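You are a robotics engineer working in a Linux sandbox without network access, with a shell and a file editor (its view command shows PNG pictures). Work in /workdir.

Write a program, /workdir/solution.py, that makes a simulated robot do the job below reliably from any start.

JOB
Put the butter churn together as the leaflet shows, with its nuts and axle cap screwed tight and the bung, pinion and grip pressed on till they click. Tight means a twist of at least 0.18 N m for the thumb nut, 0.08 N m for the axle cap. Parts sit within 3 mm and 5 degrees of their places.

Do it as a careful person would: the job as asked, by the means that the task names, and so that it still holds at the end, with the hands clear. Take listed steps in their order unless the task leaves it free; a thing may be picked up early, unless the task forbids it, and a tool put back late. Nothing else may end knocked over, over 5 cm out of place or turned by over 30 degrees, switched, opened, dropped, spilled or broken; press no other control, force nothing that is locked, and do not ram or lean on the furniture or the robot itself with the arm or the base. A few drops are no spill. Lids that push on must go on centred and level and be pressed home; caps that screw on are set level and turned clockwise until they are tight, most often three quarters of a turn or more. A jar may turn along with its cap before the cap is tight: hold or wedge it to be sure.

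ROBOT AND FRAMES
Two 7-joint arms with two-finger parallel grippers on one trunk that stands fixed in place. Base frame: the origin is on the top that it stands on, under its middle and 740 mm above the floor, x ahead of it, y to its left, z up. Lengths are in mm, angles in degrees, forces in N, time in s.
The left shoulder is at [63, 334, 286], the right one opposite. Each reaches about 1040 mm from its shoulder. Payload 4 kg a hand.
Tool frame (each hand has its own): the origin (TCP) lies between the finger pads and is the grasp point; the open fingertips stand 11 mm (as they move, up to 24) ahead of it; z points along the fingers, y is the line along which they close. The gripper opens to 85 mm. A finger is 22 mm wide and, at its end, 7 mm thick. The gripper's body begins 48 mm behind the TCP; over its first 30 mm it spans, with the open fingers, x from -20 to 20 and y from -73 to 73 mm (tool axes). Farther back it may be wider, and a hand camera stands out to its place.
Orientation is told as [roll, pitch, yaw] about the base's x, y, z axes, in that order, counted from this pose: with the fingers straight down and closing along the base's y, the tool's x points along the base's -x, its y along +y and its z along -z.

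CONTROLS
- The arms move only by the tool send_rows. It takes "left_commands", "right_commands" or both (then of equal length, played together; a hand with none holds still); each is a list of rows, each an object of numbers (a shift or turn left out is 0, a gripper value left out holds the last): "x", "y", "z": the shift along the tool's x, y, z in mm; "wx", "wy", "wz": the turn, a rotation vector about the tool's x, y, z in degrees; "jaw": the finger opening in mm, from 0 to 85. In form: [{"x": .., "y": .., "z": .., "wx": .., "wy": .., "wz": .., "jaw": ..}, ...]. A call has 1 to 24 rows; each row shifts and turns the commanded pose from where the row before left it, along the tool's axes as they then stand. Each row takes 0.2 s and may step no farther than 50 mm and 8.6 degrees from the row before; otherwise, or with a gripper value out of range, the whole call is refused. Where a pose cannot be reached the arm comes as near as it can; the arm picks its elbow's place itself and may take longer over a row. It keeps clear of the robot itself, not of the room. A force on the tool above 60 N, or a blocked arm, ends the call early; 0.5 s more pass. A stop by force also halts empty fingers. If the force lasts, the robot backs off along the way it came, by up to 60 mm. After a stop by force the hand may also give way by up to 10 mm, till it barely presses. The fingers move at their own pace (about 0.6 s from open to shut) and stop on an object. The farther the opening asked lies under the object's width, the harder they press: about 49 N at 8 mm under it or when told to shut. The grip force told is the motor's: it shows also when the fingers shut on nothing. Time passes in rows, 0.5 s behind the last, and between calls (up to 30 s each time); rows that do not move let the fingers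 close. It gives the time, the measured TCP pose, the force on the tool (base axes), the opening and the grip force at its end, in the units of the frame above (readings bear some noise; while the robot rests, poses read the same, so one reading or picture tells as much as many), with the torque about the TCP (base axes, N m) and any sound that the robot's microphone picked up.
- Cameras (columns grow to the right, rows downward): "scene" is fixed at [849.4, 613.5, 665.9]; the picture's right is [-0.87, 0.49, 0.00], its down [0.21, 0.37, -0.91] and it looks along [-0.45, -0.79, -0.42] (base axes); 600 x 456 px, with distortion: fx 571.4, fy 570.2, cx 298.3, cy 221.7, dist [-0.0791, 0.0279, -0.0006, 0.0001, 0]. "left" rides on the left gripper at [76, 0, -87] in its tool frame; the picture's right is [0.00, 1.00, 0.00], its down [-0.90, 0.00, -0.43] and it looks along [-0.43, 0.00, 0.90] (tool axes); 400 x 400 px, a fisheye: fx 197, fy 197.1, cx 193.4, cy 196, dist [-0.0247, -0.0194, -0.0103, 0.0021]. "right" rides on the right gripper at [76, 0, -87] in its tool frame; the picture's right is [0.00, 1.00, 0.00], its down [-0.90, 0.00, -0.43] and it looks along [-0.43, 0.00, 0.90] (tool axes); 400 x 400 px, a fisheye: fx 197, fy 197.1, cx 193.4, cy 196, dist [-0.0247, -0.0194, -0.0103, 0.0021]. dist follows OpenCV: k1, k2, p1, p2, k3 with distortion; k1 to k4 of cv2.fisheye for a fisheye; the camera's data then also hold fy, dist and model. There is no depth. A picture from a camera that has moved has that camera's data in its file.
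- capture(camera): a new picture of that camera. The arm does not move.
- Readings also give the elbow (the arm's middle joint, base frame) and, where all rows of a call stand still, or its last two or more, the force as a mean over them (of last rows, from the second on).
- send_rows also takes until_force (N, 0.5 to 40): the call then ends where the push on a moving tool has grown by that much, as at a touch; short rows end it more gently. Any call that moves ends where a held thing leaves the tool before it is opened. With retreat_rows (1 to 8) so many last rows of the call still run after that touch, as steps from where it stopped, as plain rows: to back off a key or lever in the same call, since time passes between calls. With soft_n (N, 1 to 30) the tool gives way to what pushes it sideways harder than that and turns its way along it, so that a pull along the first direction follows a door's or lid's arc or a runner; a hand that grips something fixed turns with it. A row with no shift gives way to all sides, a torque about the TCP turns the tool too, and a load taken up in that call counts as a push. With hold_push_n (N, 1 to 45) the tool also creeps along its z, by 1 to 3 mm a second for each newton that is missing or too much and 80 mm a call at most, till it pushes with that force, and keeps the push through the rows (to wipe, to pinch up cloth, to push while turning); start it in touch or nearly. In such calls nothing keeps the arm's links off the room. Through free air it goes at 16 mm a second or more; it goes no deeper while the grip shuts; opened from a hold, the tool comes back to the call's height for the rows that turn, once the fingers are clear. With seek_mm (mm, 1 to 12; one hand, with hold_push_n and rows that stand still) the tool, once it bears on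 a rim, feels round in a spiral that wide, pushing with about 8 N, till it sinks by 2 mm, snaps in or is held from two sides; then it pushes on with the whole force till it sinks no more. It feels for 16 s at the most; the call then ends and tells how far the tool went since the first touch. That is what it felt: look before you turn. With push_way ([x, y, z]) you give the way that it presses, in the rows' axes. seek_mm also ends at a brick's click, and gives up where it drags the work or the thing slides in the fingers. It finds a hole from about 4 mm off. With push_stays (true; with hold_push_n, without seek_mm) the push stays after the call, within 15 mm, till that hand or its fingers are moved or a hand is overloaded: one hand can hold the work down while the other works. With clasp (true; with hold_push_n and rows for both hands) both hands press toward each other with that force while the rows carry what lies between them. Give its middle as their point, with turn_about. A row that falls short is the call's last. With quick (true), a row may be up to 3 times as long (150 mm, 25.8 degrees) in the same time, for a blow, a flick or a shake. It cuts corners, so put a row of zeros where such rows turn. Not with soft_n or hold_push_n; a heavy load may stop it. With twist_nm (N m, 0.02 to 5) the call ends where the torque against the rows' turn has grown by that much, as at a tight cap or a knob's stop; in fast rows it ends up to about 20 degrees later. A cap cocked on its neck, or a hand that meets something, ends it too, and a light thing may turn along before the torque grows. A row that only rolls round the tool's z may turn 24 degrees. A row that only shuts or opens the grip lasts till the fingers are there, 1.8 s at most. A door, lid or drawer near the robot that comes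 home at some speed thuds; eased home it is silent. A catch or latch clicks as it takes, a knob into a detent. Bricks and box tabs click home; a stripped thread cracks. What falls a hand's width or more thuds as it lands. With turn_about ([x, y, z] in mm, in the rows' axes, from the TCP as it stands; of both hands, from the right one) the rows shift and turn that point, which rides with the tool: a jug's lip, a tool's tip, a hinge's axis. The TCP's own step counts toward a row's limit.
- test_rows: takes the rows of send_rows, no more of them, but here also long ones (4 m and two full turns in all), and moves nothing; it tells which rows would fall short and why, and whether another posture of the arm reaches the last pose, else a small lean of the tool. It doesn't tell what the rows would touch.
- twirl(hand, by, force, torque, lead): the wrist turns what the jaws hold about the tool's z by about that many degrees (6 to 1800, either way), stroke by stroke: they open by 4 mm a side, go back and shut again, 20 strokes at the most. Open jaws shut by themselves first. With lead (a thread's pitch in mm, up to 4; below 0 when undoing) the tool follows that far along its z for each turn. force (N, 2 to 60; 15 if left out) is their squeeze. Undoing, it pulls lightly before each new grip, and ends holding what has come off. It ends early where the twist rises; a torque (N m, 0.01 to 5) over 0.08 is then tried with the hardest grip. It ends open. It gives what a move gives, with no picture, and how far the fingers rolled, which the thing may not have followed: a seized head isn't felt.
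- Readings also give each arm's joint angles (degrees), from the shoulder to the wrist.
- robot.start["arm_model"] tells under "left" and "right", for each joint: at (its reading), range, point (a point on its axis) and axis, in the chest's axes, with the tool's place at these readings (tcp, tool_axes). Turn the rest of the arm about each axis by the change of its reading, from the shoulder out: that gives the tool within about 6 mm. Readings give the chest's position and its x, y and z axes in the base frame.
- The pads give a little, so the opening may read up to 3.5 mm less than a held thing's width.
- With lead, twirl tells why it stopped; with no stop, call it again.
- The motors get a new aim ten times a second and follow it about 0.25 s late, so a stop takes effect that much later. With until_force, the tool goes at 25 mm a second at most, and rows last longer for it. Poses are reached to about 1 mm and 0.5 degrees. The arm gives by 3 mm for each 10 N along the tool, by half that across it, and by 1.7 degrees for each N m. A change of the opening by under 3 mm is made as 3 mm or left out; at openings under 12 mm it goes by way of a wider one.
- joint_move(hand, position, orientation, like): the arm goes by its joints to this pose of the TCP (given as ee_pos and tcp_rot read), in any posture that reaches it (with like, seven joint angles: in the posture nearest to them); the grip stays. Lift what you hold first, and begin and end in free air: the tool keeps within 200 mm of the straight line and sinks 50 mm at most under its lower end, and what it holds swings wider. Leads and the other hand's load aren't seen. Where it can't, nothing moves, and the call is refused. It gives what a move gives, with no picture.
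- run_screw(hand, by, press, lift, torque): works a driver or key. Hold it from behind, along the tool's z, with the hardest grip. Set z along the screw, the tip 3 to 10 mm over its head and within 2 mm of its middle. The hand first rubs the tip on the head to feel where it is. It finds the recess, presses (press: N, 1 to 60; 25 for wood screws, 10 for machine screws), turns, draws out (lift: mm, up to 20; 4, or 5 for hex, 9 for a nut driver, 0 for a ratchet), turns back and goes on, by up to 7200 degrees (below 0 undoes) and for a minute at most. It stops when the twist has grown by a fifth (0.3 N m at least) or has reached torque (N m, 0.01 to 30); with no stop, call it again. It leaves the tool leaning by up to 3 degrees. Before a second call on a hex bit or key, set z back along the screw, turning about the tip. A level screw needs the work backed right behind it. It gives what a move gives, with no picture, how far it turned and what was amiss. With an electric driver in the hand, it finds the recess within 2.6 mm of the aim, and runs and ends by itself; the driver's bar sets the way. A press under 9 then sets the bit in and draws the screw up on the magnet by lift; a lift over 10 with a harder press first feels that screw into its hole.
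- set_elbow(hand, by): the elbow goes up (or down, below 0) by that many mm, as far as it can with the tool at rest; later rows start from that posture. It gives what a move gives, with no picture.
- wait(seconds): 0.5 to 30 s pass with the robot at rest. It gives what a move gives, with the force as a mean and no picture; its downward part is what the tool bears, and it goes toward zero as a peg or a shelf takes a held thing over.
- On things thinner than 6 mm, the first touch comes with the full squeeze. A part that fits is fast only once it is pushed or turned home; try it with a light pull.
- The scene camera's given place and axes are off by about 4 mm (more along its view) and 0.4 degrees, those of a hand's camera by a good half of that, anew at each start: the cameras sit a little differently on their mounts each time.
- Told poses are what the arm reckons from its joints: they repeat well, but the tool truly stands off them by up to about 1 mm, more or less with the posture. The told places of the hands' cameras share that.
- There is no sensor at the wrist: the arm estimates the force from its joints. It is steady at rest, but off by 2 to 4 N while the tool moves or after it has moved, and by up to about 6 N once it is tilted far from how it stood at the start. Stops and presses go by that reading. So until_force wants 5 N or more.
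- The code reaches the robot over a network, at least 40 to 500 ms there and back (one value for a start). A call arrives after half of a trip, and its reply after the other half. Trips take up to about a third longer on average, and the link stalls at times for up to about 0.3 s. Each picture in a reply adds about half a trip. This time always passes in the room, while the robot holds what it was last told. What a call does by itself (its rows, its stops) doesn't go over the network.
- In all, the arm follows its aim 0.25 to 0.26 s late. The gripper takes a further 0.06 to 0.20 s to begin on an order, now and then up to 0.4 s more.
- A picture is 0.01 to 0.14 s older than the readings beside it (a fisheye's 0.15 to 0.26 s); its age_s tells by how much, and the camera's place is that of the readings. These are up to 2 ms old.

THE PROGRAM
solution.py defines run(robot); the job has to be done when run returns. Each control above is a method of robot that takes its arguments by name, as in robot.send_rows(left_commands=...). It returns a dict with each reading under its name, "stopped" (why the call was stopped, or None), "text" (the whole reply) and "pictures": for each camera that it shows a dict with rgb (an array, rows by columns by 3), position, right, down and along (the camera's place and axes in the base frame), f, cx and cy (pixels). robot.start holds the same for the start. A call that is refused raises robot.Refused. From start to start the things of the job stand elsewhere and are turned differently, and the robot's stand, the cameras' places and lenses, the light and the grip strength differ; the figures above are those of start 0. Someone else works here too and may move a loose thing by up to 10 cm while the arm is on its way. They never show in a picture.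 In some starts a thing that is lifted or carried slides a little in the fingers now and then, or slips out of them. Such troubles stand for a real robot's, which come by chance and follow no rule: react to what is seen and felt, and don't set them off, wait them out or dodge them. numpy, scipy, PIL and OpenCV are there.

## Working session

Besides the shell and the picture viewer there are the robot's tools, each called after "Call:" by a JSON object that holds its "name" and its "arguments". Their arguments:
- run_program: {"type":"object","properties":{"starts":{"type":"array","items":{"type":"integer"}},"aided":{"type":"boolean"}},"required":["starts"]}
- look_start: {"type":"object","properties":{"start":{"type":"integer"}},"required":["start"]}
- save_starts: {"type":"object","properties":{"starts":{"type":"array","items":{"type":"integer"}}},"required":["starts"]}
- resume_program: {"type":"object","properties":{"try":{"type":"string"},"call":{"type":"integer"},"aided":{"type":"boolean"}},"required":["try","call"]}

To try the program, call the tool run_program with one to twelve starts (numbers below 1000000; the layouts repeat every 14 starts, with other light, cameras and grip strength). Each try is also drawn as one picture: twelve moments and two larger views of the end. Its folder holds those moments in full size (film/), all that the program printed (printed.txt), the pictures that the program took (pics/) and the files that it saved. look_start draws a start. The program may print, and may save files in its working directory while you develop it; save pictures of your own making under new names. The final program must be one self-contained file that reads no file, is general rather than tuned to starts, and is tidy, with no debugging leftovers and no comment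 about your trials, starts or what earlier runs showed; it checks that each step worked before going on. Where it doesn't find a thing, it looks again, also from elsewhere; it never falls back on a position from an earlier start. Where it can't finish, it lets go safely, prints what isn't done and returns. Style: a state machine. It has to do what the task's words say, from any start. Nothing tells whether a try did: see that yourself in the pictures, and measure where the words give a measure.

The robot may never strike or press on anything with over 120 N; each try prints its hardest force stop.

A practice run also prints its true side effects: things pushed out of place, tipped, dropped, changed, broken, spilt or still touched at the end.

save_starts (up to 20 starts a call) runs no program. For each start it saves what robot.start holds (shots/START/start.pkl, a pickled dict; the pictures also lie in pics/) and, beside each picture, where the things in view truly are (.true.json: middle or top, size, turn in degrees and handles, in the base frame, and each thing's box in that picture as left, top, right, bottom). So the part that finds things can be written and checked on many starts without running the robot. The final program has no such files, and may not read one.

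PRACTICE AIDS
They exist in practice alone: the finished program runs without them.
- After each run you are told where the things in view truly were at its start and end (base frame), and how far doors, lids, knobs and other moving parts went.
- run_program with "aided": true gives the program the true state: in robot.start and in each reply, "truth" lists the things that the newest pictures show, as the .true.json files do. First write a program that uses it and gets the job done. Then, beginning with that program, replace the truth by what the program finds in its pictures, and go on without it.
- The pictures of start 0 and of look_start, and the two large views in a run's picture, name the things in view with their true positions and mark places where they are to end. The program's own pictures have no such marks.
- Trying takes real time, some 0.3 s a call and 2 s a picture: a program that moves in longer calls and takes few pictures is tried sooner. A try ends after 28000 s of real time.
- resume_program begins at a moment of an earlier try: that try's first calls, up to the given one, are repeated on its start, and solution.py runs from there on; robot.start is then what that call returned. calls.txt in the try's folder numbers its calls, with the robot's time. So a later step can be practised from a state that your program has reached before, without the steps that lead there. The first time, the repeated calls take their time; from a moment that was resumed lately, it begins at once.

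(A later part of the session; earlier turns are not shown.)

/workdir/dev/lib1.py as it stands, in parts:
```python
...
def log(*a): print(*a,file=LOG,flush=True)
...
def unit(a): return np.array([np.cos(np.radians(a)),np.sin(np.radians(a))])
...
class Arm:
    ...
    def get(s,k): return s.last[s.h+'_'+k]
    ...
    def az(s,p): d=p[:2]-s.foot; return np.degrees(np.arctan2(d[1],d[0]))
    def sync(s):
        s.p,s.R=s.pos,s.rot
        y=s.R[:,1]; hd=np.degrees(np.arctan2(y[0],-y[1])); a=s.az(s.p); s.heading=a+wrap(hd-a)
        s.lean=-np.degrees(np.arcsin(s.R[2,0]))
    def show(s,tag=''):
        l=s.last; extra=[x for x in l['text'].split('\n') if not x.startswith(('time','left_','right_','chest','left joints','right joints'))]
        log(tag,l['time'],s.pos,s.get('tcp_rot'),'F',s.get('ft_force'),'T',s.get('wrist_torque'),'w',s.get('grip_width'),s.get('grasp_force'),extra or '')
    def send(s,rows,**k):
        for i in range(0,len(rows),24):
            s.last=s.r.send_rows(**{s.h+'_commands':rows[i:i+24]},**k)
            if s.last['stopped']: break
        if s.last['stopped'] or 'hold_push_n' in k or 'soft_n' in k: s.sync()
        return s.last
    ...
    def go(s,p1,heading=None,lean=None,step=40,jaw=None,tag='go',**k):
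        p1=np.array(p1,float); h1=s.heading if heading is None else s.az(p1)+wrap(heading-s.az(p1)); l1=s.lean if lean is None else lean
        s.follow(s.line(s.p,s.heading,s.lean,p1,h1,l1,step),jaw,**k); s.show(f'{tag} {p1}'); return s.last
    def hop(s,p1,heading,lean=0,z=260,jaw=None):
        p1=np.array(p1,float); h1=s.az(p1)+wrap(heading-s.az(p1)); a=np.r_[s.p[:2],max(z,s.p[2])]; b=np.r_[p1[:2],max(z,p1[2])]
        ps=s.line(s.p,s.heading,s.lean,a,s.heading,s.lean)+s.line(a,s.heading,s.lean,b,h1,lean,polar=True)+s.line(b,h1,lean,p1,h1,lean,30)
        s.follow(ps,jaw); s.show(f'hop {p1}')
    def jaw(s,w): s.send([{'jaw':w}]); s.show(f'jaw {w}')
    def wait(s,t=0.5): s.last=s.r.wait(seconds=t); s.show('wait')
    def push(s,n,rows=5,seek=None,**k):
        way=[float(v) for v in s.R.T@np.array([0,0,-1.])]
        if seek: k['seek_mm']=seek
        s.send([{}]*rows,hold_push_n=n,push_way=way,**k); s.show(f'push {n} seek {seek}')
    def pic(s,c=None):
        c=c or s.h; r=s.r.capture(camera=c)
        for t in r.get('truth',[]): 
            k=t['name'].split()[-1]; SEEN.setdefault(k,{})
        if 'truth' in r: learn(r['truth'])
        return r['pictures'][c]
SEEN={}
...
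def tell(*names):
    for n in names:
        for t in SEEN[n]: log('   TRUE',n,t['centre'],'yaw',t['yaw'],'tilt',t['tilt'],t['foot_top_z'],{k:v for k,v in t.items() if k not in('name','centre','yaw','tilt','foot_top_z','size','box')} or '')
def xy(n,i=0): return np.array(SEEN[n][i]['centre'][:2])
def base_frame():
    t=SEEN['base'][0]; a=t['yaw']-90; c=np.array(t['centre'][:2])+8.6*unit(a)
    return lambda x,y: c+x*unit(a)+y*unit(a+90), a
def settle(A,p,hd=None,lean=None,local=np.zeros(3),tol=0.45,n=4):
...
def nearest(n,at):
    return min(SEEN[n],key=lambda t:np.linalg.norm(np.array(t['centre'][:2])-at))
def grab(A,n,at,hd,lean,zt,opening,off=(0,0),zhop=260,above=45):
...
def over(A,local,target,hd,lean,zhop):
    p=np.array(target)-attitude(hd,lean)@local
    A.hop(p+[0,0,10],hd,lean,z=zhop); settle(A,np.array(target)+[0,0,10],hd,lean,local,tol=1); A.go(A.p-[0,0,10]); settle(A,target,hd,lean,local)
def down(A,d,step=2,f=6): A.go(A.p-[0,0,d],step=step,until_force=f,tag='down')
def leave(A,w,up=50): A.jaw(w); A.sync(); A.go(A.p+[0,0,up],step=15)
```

```bash
cd /workdir
cat dev/lib1.py > solution.py; cat >> solution.py <<'E'
def run(robot):
    robot.start=robot.wait(seconds=0.5); R=Arm(robot,'right')
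    R.pic('scene'); B,a=base_frame()
    T=np.array(nearest('nut',B(38,62))['centre'][:2])
    R.hop([*T,181.5],a+30,0,z=240,jaw=42); settle(R,[*T,181.5]); R.jaw(0)
    def turn(w,n):
        for i in range(n):
            R.send([{'wz':w},{},{}]); R.pic(); t=nearest('nut',T)
            log(w,'hand yaw',R.get('tcp_rot')[2],'Tz',R.get('wrist_torque')[2],'nut',t['yaw'],t['foot_top_z'][0],[x for x in R.last['text'].split('\n') if 'heard' in x])
    turn(-1,3); turn(1,3); turn(2,4); turn(6,10)
    leave(R,42,80)
    loc=grab(R,'pinion',xy('pinion'),R.az(xy('pinion')),0,12.5,36)
    R.go(R.p+[0,0,25],step=5); R.pic('scene')
    over(R,loc,[*xy('dasher'),183],a,0,260); R.pic(); tell('pinion')
    down(R,30); R.pic(); tell('pinion','dasher')
    for f in (15,30,45): R.push(f); R.pic(); tell('pinion','dasher')
    leave(R,36,80); R.pic('scene'); tell('pinion','dasher','wheel')
    hd=SEEN['wheel'][0]['yaw']-90
    loc=grab(R,'wheel',xy('wheel'),hd,0,9.5,36)
    R.go(R.p+[0,0,25],step=5); T=np.array(nearest('pillar',B(-64,0))['centre'][:2])
    over(R,loc,[*T,200],a,0,260); R.pic(); tell('wheel')
    down(R,50); R.pic(); tell('wheel','pinion')
E
```

```text
(no output)
```

Call:
{"name": "resume_program", "arguments": {"try": "012_start7", "call": 434, "aided": true}}

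```text
start 7: the program ran to its end; ended at 601 s after 89 calls; force stops 0; side effects: churn wheel is still touched; picture: runs/013_start7/film.png
truly, at the start (base frame, mm): churn base middle [212.0, -386.0, 96.0], turned 95.0 degrees; churn jar middle [92.0, -205.0, 48.0], turned 95.0 degrees; paddle dasher middle [49.0, -545.0, 85.0], turned 162.0 degrees; churn lid middle [200.0, -78.0, 13.0], turned 91.0 degrees; pillar middle [107.0, -691.0, 70.0], turned 117.0 degrees; pillar middle [84.0, -645.0, 70.0], turned 117.0 degrees; pillar middle [60.0, -599.0, 70.0], turned 117.0 degrees; gear bridge middle [356.0, -642.0, 10.0], turned 89.0 degrees; bearing bush middle [133.0, -649.0, 20.0], turned 117.0 degrees; gear wheel middle [295.0, -230.0, 12.0], turned 90.0 degrees; filler bung middle [109.0, -602.0, 20.0], turned 117.0 degrees; thumb nut middle [326.0, -528.0, 7.0], turned 80.0 degrees; thumb nut middle [392.0, -493.0, 7.0], turned 99.0 degrees; pinion middle [391.0, -365.0, 12.0], turned 104.0 degrees; axle cap middle [404.0, -239.0, 10.0], turned 88.0 degrees; crank grip middle [375.0, -183.0, 20.0], turned 93.0 degrees
truly, at the end (base frame, mm): churn base middle [245.0, -382.0, 96.0], turned 95.0 degrees; churn jar middle [255.0, -381.0, 68.0], turned 93.0 degrees; paddle dasher middle [256.0, -381.0, 101.0], turned -100.0 degrees; churn lid middle [256.0, -381.0, 122.0], turned 95.0 degrees; pillar middle [190.0, -387.0, 80.0], turned -155.0 degrees; pillar middle [286.0, -316.0, 80.0], turned -152.0 degrees; pillar middle [295.0, -440.0, 80.0], turned -143.0 degrees; gear bridge middle [240.0, -383.0, 150.0], turned 95.0 degrees; gear wheel middle [190.0, -387.0, 189.0], turned 95.0 degrees; filler bung middle [286.0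, -379.0, 131.0], turned 95.0 degrees; thumb nut middle [286.0, -316.0, 161.0], turned -99.0 degrees; thumb nut middle [295.0, -440.0, 161.0], turned -56.0 degrees; pinion middle [256.0, -381.0, 171.0], turned 113.0 degrees; axle cap middle [404.0, -239.0, 10.0], turned 88.0 degrees; crank grip middle [375.0, -183.0, 20.0], turned 93.0 degrees; loop handle middle [350.0, 4.0, 82.0], turned 90.0 degrees
```

```bash
cd /workdir; dev/LL
```

```text
jaw 0 530.0 [ 286.3 -316. 181.2] [0.1 0.2 -145.1] F [0.5 -2.0 0.6] T [0.05 -0.1 -0.01] w 27.6 39.9 
-1 hand yaw -144.2 Tz -0.04 nut -30.0 154.0 []
-1 hand yaw -143.2 Tz -0.02 nut -29.0 154.0 []
-1 hand yaw -142.2 Tz -0.08 nut -28.0 154.0 []
1 hand yaw -143.2 Tz 0.0 nut -29.0 154.0 []
1 hand yaw -144.2 Tz -0.06 nut -30.0 154.0 []
1 hand yaw -145.1 Tz -0.04 nut -31.0 154.0 []
2 hand yaw -147.1 Tz 0.03 nut -33.0 154.0 []
2 hand yaw -149.1 Tz 0.17 nut -35.0 154.0 []
2 hand yaw -151.2 Tz 0.07 nut -37.0 154.0 []
2 hand yaw -153.0 Tz 0.08 nut -39.0 154.0 []
6 hand yaw -159.1 Tz 0.07 nut -45.0 154.0 []
6 hand yaw -165.1 Tz 0.13 nut -51.0 154.0 []
6 hand yaw -170.8 Tz 0.08 nut -57.0 154.0 []
6 hand yaw -177.1 Tz 0.11 nut -63.0 154.0 []
6 hand yaw 177.1 Tz 0.05 nut -69.0 154.0 []
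6 hand yaw 170.9 Tz 0.1 nut -75.0 154.0 []
6 hand yaw 164.9 Tz 0.03 nut -81.0 154.0 []
6 hand yaw 159.0 Tz -0.01 nut -87.0 154.0 []
6 hand yaw 152.9 Tz 0.04 nut -93.0 154.0 []
6 hand yaw 147.0 Tz 0.0 nut -99.0 154.0 []
jaw 42 555.7 [ 286.5 -317. 180.8] [-0.2 0.1 147.1] F [1.2 0.4 0.9] T [-0.03 0.16 -0.01] w 41.6 0.0 
jaw 0 563.3 [ 391.2 -364.6 37.8] [0.1 -0.1 173.8] F [1.5 -1.9 -0.3] T [0.38 0.17 -0.03] w 19.5 40.0 
 grabbed {'pinion' [391.0 -364.0 12.0]  'yaw': 104.0 'tilt': 0 [0.0 23.0]}
 TRUE pinion [256.0 -382.0 194.0] yaw 115.0 tilt 0 [183.0 206.0] 
down [ 254.9 -382. 190.4] 573.2 [ 255.9 -381.7 198. ] [-0.2 0.2 -174.9] F [0.2 -1.0 0.4] T [0.12 0.02 0.04] w 19.5 39.7 ["stopped in row 13 FORCE
 TRUE pinion [256.0 -381.0 172.0] yaw 115.0 tilt 0 [160.0 183.0] 
 TRUE dasher [256.0 -381.0 101.0] yaw -99.0 tilt 0 [26.0 175.0] 
push 15 seek None 574.8 [ 257.2 -382.2 197.6] [-0.3 0.5 -174.9] F [-0.5 0.2 13.3] T [0.16 0.03 0.09] w 19.5 40.0 
 TRUE pinion [257.0 -382.0 172.0] yaw 114.0 tilt 0 [160.0 183.0] 
 TRUE dasher [256.0 -381.0 100.0] yaw -99.0 tilt 0 [26.0 175.0] 
push 30 seek None 576.5 [ 257.8 -382.1 194.1] [-0.3 0.6 -175.0] F [-2.0 -0.6 28.2] T [0.3 0.13 -0.04] w 19.2 39.3 
 TRUE pinion [257.0 -382.0 171.0] yaw 113.0 tilt 0 [160.0 183.0] 
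 TRUE dasher [256.0 -381.0 100.0] yaw -100.0 tilt 1 [25.0 175.0] 
push 45 seek None 578.1 [ 257.7 -382.2 192.8] [-0.4 0.4 -175.0] F [-5.7 0.4 42.7] T [0.43 0.23 -0.1] w 19.2 39.6 ['heard: snap']
 TRUE pinion [257.0 -382.0 170.0] yaw 113.0 tilt 1 [159.0 182.0] 
 TRUE dasher [256.0 -381.0 100.0] yaw -100.0 tilt 1 [25.0 175.0] 
jaw 36 580.1 [ 257.4 -382. 193. ] [-0.4 0.3 -175.0] F [-0.8 -2.6 0.0] T [0.46 -0.15 -0.04] w 36.4 0.1 
 TRUE pinion [256.0 -381.0 171.0] yaw 113.0 tilt 0 [159.0 182.0] 
 TRUE dasher [256.0 -381.0 101.0] yaw -100.0 tilt 0 [26.0 175.0] 
 TRUE wheel [295.0 -230.0 12.0] yaw 90.0 tilt 0 [0.0 24.0] 
jaw 0 588.4 [ 295.1 -229.6 33.8] [-0.1 0.0 179.8] F [0.8 -0.5 4.0] T [0.12 -0.05 0.07] w 22.1 39.7 
 grabbed {'gear wheel' [295.0 -229.0 12.0]  'yaw': 90.0 'tilt': 0 [0.0 24.0]}
 TRUE wheel [190.0 -388.0 212.0] yaw 95.0 tilt 0 [200.0 224.0] 
down [ 190.2 -387.8 184.2] 600.4 [ 190. -386.9 210.6] [-0.1 0.1 -175.3] F [-1.5 -0.5 -1.8] T [0.13 -0.27 -0.08] w 22.1 39.7 ["stopped in row 14 FORCE
 TRUE wheel [190.0 -387.0 189.0] yaw 95.0 tilt 0 [177.0 201.0] 
 TRUE pinion [256.0 -381.0 171.0] yaw 113.0 tilt 0 [159.0 182.0] 
523 600.5 s capture
```

```bash
cd /workdir
cat dev/lib1.py > solution.py; cat >> solution.py <<'E'
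def run(robot):
    robot.start=robot.wait(seconds=0.5); R=Arm(robot,'right')
    R.pic('scene'); B,a=base_frame()
    R.push(6); R.pic(); tell('wheel','pinion')
    R.push(8,seek=2); R.pic(); tell('wheel','pinion')
    R.send([{}]*2+[{'wz':w} for w in [1]*5+[-1]*10+[1]*5],hold_push_n=6); R.show('wiggle'); R.pic(); tell('wheel','pinion','dasher')
    R.send([{'wz':2}]*5); R.show('turn'); R.pic(); tell('wheel','pinion','dasher')
    R.send([{'wz':-2}]*5); R.show('turn'); R.pic(); tell('wheel','pinion','dasher')
    leave(R,34,60); R.pic('scene'); tell('wheel')
    T=np.array(nearest('nut',B(38,62))['centre'][:2])
    R.hop([*T,181.5],a,0,z=250,jaw=42); settle(R,[*T,181.5])
    for k in range(2):
        R.last=robot.twirl(hand='right',by=720,force=25,torque=0.3,lead=1.25); R.show('twirl'); R.sync(); R.pic(); log(nearest('nut',T)); tell('base')
        if R.last['stopped']: break
    R.go(R.p,a+30); R.jaw(0)
    def turn(w,n,name):
        for i in range(n):
            R.send([{'wz':w},{},{}]); R.pic(); t=nearest(name,T)
            log(w,'hand yaw',R.get('tcp_rot')[2],'Tz',R.get('wrist_torque')[2],name,t['yaw'],t['foot_top_z'][0],[x for x in R.last['text'].split('\n') if 'heard' in x])
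    turn(1,2,'nut'); turn(3,8,'nut')
    leave(R,42,80); R.pic('scene')
    loc=grab(R,'cap',xy('cap'),R.az(xy('cap')),0,6,38)
    R.go(R.p+[0,0,25],step=5); T=xy('wheel')
    over(R,loc,[*T,199],a,0,260); R.pic(); tell('cap')
    down(R,25); R.pic(); tell('cap')
    R.push(6); R.pic(); tell('cap')
    for k in range(4):
        R.last=robot.twirl(hand='right',by=720,force=25,torque=0.15,lead=1.25); R.show('twirl'); R.sync(); R.pic(); tell('cap','wheel')
        if R.last['stopped']: break
    R.go(R.p,a+30); R.jaw(0); turn(1,2,'cap'); turn(3,6,'cap')
    leave(R,38,60); R.pic('scene')
    loc=grab(R,'grip',xy('grip'),R.az(xy('grip')),0,20,36)
    R.go(R.p+[0,0,25],step=5); T=xy('wheel')+35*unit(SEEN['wheel'][0]['yaw'])
    over(R,loc,[*T,192],a+60,0,280); R.pic(); tell('grip','wheel')
    down(R,35); R.pic(); tell('grip')
    for f in (8,15,30,45): R.push(f); R.pic(); tell('grip','wheel')
    leave(R,36,60); R.pic('scene'); tell('grip','wheel','cap','pinion')
E
```

```text
(no output)
```

Call:
{"name": "resume_program", "arguments": {"try": "013_start7", "call": 523, "aided": true}}

```text
start 7: the program ran to its end; ended at 938 s after 115 calls; force stops 0; side effects: none; picture: runs/014_start7/film.png
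truly, at the start (base frame, mm): churn base middle [212.0, -386.0, 96.0], turned 95.0 degrees; churn jar middle [92.0, -205.0, 48.0], turned 95.0 degrees; paddle dasher middle [49.0, -545.0, 85.0], turned 162.0 degrees; churn lid middle [200.0, -78.0, 13.0], turned 91.0 degrees; pillar middle [107.0, -691.0, 70.0], turned 117.0 degrees; pillar middle [84.0, -645.0, 70.0], turned 117.0 degrees; pillar middle [60.0, -599.0, 70.0], turned 117.0 degrees; gear bridge middle [356.0, -642.0, 10.0], turned 89.0 degrees; bearing bush middle [133.0, -649.0, 20.0], turned 117.0 degrees; gear wheel middle [295.0, -230.0, 12.0], turned 90.0 degrees; filler bung middle [109.0, -602.0, 20.0], turned 117.0 degrees; thumb nut middle [326.0, -528.0, 7.0], turned 80.0 degrees; thumb nut middle [392.0, -493.0, 7.0], turned 99.0 degrees; pinion middle [391.0, -365.0, 12.0], turned 104.0 degrees; axle cap middle [404.0, -239.0, 10.0], turned 88.0 degrees; crank grip middle [375.0, -183.0, 20.0], turned 93.0 degrees
truly, at the end (base frame, mm): churn base middle [240.0, -378.0, 96.0], turned 91.0 degrees; churn jar middle [251.0, -378.0, 68.0], turned 89.0 degrees; paddle dasher middle [250.0, -378.0, 101.0], turned -72.0 degrees; churn lid middle [251.0, -378.0, 122.0], turned 91.0 degrees; pillar middle [185.0, -379.0, 80.0], turned -159.0 degrees; pillar middle [285.0, -316.0, 80.0], turned -155.0 degrees; pillar middle [286.0, -440.0, 80.0], turned -147.0 degrees; gear bridge middle [236.0, -378.0, 149.0], turned 91.0 degrees; gear wheel middle [185.0, -379.0, 171.0], turned 84.0 degrees; filler bung middle [281.0, -378.0, 131.0], turned 91.0 degrees; thumb nut middle [285.0, -316.0, 157.0], turned 94.0 degrees; thumb nut middle [286.0, -440.0, 161.0], turned -60.0 degrees; pinion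 middle [250.0, -378.0, 171.0], turned 141.0 degrees; axle cap middle [185.0, -379.0, 188.0], turned 76.0 degrees; crank grip middle [188.0, -345.0, 187.0], turned 134.0 degrees; loop handle middle [350.0, 4.0, 82.0], turned 90.0 degrees
```

```bash
cd /workdir; dev/LL
```

```text
push 6 seek None 603.2 [ 190. -386.7 208.8] [-0.2 -0.1 -175.2] F [-4.0 1.1 -0.3] T [0.25 -0.29 0.06] w 22.1 39.3 
 TRUE wheel [190.0 -387.0 187.0] yaw 95.0 tilt 0 [175.0 199.0] 
 TRUE pinion [256.0 -381.0 171.0] yaw 113.0 tilt 0 [159.0 182.0] 
push 8 seek 2 610.5 [ 189.4 -385.5 193. ] [1.0 0.6 -175.2] F [1.8 -8.2 0.1] T [0.36 0.06 -0.07] w 22.1 39.6 ['the right tool went since the first touch: [-0.5 1.3 0.2]' 'stopped in row 5 (right hand): it sank and bears again or is held from two sides; the commanded pose is now the measured one']
 TRUE wheel [190.0 -386.0 171.0] yaw 95.0 tilt 1 [158.0 185.0] 
 TRUE pinion [256.0 -381.0 171.0] yaw 115.0 tilt 0 [159.0 182.0] 
wiggle 615.6 [ 189.5 -385.5 192.9] [0.9 0.4 -175.1] F [1.0 -6.9 2.0] T [0.04 0.12 0.03] w 22.1 39.7 
 TRUE wheel [190.0 -386.0 171.0] yaw 95.0 tilt 1 [158.0 184.0] 
 TRUE pinion [255.0 -381.0 171.0] yaw 116.0 tilt 0 [159.0 182.0] 
 TRUE dasher [255.0 -381.0 101.0] yaw -96.0 tilt 0 [26.0 175.0] 
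turn 617.2 [ 189.5 -385.5 193. ] [1.0 0.6 174.9] F [2.1 -6.0 2.1] T [0.17 0.28 0.07] w 22.1 38.9 
 TRUE wheel [190.0 -386.0 171.0] yaw 85.0 tilt 1 [158.0 185.0] 
 TRUE pinion [256.0 -382.0 171.0] yaw 144.0 tilt 1 [159.0 182.0] 
 TRUE dasher [256.0 -382.0 101.0] yaw -69.0 tilt 1 [26.0 176.0] 
turn 618.8 [ 189.4 -385.4 193. ] [1.1 0.5 -175.5] F [1.5 -5.7 2.2] T [-0.03 0.13 -0.08] w 22.1 39.7 
 TRUE wheel [190.0 -386.0 171.0] yaw 94.0 tilt 1 [158.0 185.0] 
 TRUE pinion [255.0 -380.0 171.0] yaw 132.0 tilt 0 [159.0 182.0] 
 TRUE dasher [255.0 -381.0 101.0] yaw -80.0 tilt 0 [26.0 175.0] 
jaw 34 620.3 [ 189.7 -385.9 192.9] [1.1 0.6 -175.5] F [1.5 -1.3 -0.5] T [-0.11 0.09 -0.08] w 34.1 0.3 
 TRUE wheel [190.0 -386.0 171.0] yaw 95.0 tilt 0 [159.0 183.0] 
twirl 686.5 [ 285.7 -316.5 178.5] [-0.3 0.0 -175.1] F [1.2 0.4 -0.3] T [-0.01 0.14 0.05] w 41.1 0.0 ['fingers rolled: 720.0' 'strokes: 6']
{'thumb nut' [286.0 -316.0 159.0]  'yaw': -99.0 'tilt': 0 [152.0 166.0]}
 TRUE base [245.0 -382.0 96.0] yaw 95.0 tilt 0 [0.0 192.0] 
twirl 730.6 [ 285.3 -316.9 176.3] [-0.4 -0.6 88.0] F [-0.3 1.3 -0.1] T [-0.12 -0.01 0.07] w 41.1 0.1 ['fingers rolled: 481.0' 'strokes: 5' 'stopped: the twist at the wrist rose to the torque asked for']
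{'thumb nut' [286.0 -316.0 157.0]  'yaw': 103.0 'tilt': 0 [150.0 164.0]}
 TRUE base [245.0 -382.0 96.0] yaw 95.0 tilt 0 [0.0 192.0] 
jaw 0 735.7 [ 285.3 -316.8 176.2] [0.1 -0.7 -144.8] F [0.0 -1.0 -1.7] T [0.26 0.04 -0.05] w 27.6 40.5 
1 hand yaw -145.7 Tz 0.15 nut 103.0 150.0 []
1 hand yaw -146.6 Tz 0.09 nut 103.0 150.0 []
3 hand yaw -149.6 Tz 0.08 nut 103.0 150.0 []
3 hand yaw -152.6 Tz 0.14 nut 103.0 150.0 []
3 hand yaw -155.5 Tz 0.35 nut 102.0 150.0 []
3 hand yaw -158.1 Tz 0.46 nut 100.0 150.0 []
3 hand yaw -161.1 Tz 0.48 nut 99.0 150.0 []
3 hand yaw -164.2 Tz 0.32 nut 98.0 150.0 []
3 hand yaw -167.4 Tz 0.24 nut 98.0 150.0 []
3 hand yaw -170.1 Tz 0.33 nut 98.0 150.0 []
jaw 42 751.1 [ 285.1 -316.7 176.5] [0.3 -0.6 -170.8] F [0.3 0.6 1.7] T [-0.01 -0.04 -0.02] w 41.6 0.0 
jaw 0 760.3 [ 403.5 -239.1 29.9] [0.2 0.2 -165.3] F [1.0 -1.0 0.6] T [0.18 0.11 0.02] w 23.1 39.7 
 grabbed {'axle cap' [404.0 -239.0 10.0]  'yaw': 89.0 'tilt': 0 [0.0 19.0]}
 TRUE cap [189.0 -386.0 208.0] yaw 80.0 tilt 0 [198.0 217.0] 
down [ 189.6 -386.1 203.9] 769.0 [ 189.6 -386. 212.9] [0.2 -0.2 -174.8] F [0.4 -0.8 0.8] T [0.12 -0.05 0.0] w 23.1 39.6 ["stopped in row 11 FORCE
 TRUE cap [190.0 -386.0 193.0] yaw 80.0 tilt 0 [183.0 202.0] 
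push 6 seek None 770.6 [ 189.6 -386. 212.9] [0.2 -0.2 -174.8] F [-0.9 -0.4 6.4] T [0.14 0.0 -0.01] w 23.1 40.1 
 TRUE cap [190.0 -386.0 193.0] yaw 80.0 tilt 0 [183.0 202.0] 
twirl 829.4 [ 189. -386. 211.1] [0.2 -0.4 -175.5] F [0.5 0.5 -0.3] T [-0.01 0.02 0.03] w 35.1 0.1 ['fingers rolled: 720.0' 'strokes: 6']
 TRUE cap [190.0 -386.0 190.0] yaw 79.0 tilt 0 [181.0 200.0] 
 TRUE wheel [189.0 -386.0 171.0] yaw 94.0 tilt 0 [159.0 183.0] 
twirl 894.6 [ 190. -385.8 207.6] [0.9 -0.3 -175.4] F [-0.4 -1.8 -0.5] T [0.3 -0.1 -0.03] w 35.6 0.1 ['fingers rolled: 701.0' 'strokes: 7' 'stopped: the twist at the wrist rose to the torque asked for']
 TRUE cap [190.0 -386.0 188.0] yaw 81.0 tilt 0 [178.0 197.0] 
 TRUE wheel [189.0 -386.0 171.0] yaw 94.0 tilt 0 [159.0 183.0] 
jaw 0 897.2 [ 190. -385.9 207.5] [0.1 -0.1 -145.1] F [-0.2 1.6 0.1] T [-0.07 -0.06 -0.07] w 23.1 39.8 
1 hand yaw -145.5 Tz 0.06 cap 81.0 178.0 []
1 hand yaw -146.9 Tz 0.12 cap 79.0 178.0 []
3 hand yaw -149.2 Tz 0.5 cap 79.0 178.0 []
3 hand yaw -152.2 Tz 0.52 cap 79.0 178.0 []
3 hand yaw -155.4 Tz 0.42 cap 79.0 178.0 []
3 hand yaw -158.1 Tz 0.39 cap 79.0 178.0 []
3 hand yaw -161.3 Tz 0.34 cap 79.0 178.0 []
3 hand yaw -164.5 Tz 0.23 cap 79.0 178.0 []
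jaw 38 907.9 [ 189.1 -385.9 207.5] [0.1 -0.1 -165.0] F [-0.1 0.6 0.8] T [0.07 0.0 -0.09] w 38.0 0.1 
jaw 0 918.4 [ 374.6 -183.5 44.8] [-0.1 -0.3 -154.9] F [0.1 1.4 0.7] T [-0.19 0.0 -0.03] w 19.5 40.1 
 grabbed {'crank grip' [375.0 -183.0 20.0]  'yaw': 93.0 'tilt': 0 [0.0 40.0]}
 TRUE grip [187.0 -351.0 212.0] yaw 133.0 tilt 0 [192.0 232.0] 
 TRUE wheel [189.0 -386.0 171.0] yaw 94.0 tilt 0 [159.0 183.0] 
down [ 186.4 -351.9 201.8] 928.3 [ 187.7 -352.2 211.1] [-0.2 0.1 -115.2] F [0.8 -1.3 2.2] T [0.33 0.13 -0.05] w 19.5 40.0 ['heard: snap' "stopped in row 16 FORCE
 TRUE grip [188.0 -352.0 186.0] yaw 134.0 tilt 2 [166.0 207.0] 
push 8 seek None 929.9 [ 187.6 -351.7 210.8] [0.0 0.0 -115.2] F [0.8 -0.8 7.2] T [0.22 0.18 -0.07] w 19.5 39.9 
 TRUE grip [188.0 -351.0 186.0] yaw 134.0 tilt 2 [166.0 207.0] 
 TRUE wheel [189.0 -386.0 171.0] yaw 93.0 tilt 2 [157.0 186.0] 
push 15 seek None 931.6 [ 187.7 -351.6 210.2] [0.1 0.2 -115.2] F [-1.2 1.7 16.1] T [0.28 0.13 -0.11] w 19.5 39.5 
 TRUE grip [188.0 -351.0 186.0] yaw 134.0 tilt 3 [165.0 206.0] 
 TRUE wheel [189.0 -386.0 172.0] yaw 93.0 tilt 3 [156.0 187.0] 
push 30 seek None 933.2 [ 187.7 -351.2 205.5] [0.2 0.2 -115.3] F [-3.1 -0.7 25.8] T [0.36 -0.09 -0.09] w 19.2 39.3 
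 TRUE grip [188.0 -351.0 186.0] yaw 139.0 tilt 3 [165.0 206.0] 
 TRUE wheel [189.0 -386.0 172.0] yaw 93.0 tilt 3 [156.0 187.0] 
push 45 seek None 934.9 [ 189. -347.1 191. ] [-0.1 0.3 -114.8] F [-2.9 18.6 38.1] T [-0.28 0.28 0.0] w 19.2 39.9 
 TRUE grip [188.0 -349.0 187.0] yaw 132.0 tilt 2 [167.0 207.0] 
 TRUE wheel [183.0 -383.0 172.0] yaw 82.0 tilt 2 [158.0 186.0] 
jaw 36 936.9 [ 188.7 -344.8 192.5] [-0.1 0.1 -115.0] F [0.3 -1.5 1.8] T [0.23 -0.07 -0.04] w 36.4 0.0 
 TRUE grip [188.0 -345.0 187.0] yaw 134.0 tilt 0 [167.0 207.0] 
 TRUE wheel [185.0 -379.0 171.0] yaw 84.0 tilt 0 [159.0 183.0] 
 TRUE cap [185.0 -379.0 188.0] yaw 76.0 tilt 0 [178.0 197.0] 
 TRUE pinion [250.0 -378.0 171.0] yaw 141.0 tilt 0 [159.0 182.0] 
638 938.3 s capture
```

```bash
cd /workdir; ls; ls runs dev
```

```text
dev
pics
runs
shots
solution.py
start0
dev:
L
LL
geo.py
kin.py
lib0.py
lib1.py
mont.py

runs:
002_start1
003_start0
004_start0
005_start8
006_start8
007_start8
008_start7
009_start7
010_start7
011_start7
012_start7
013_start7
014_start7
```

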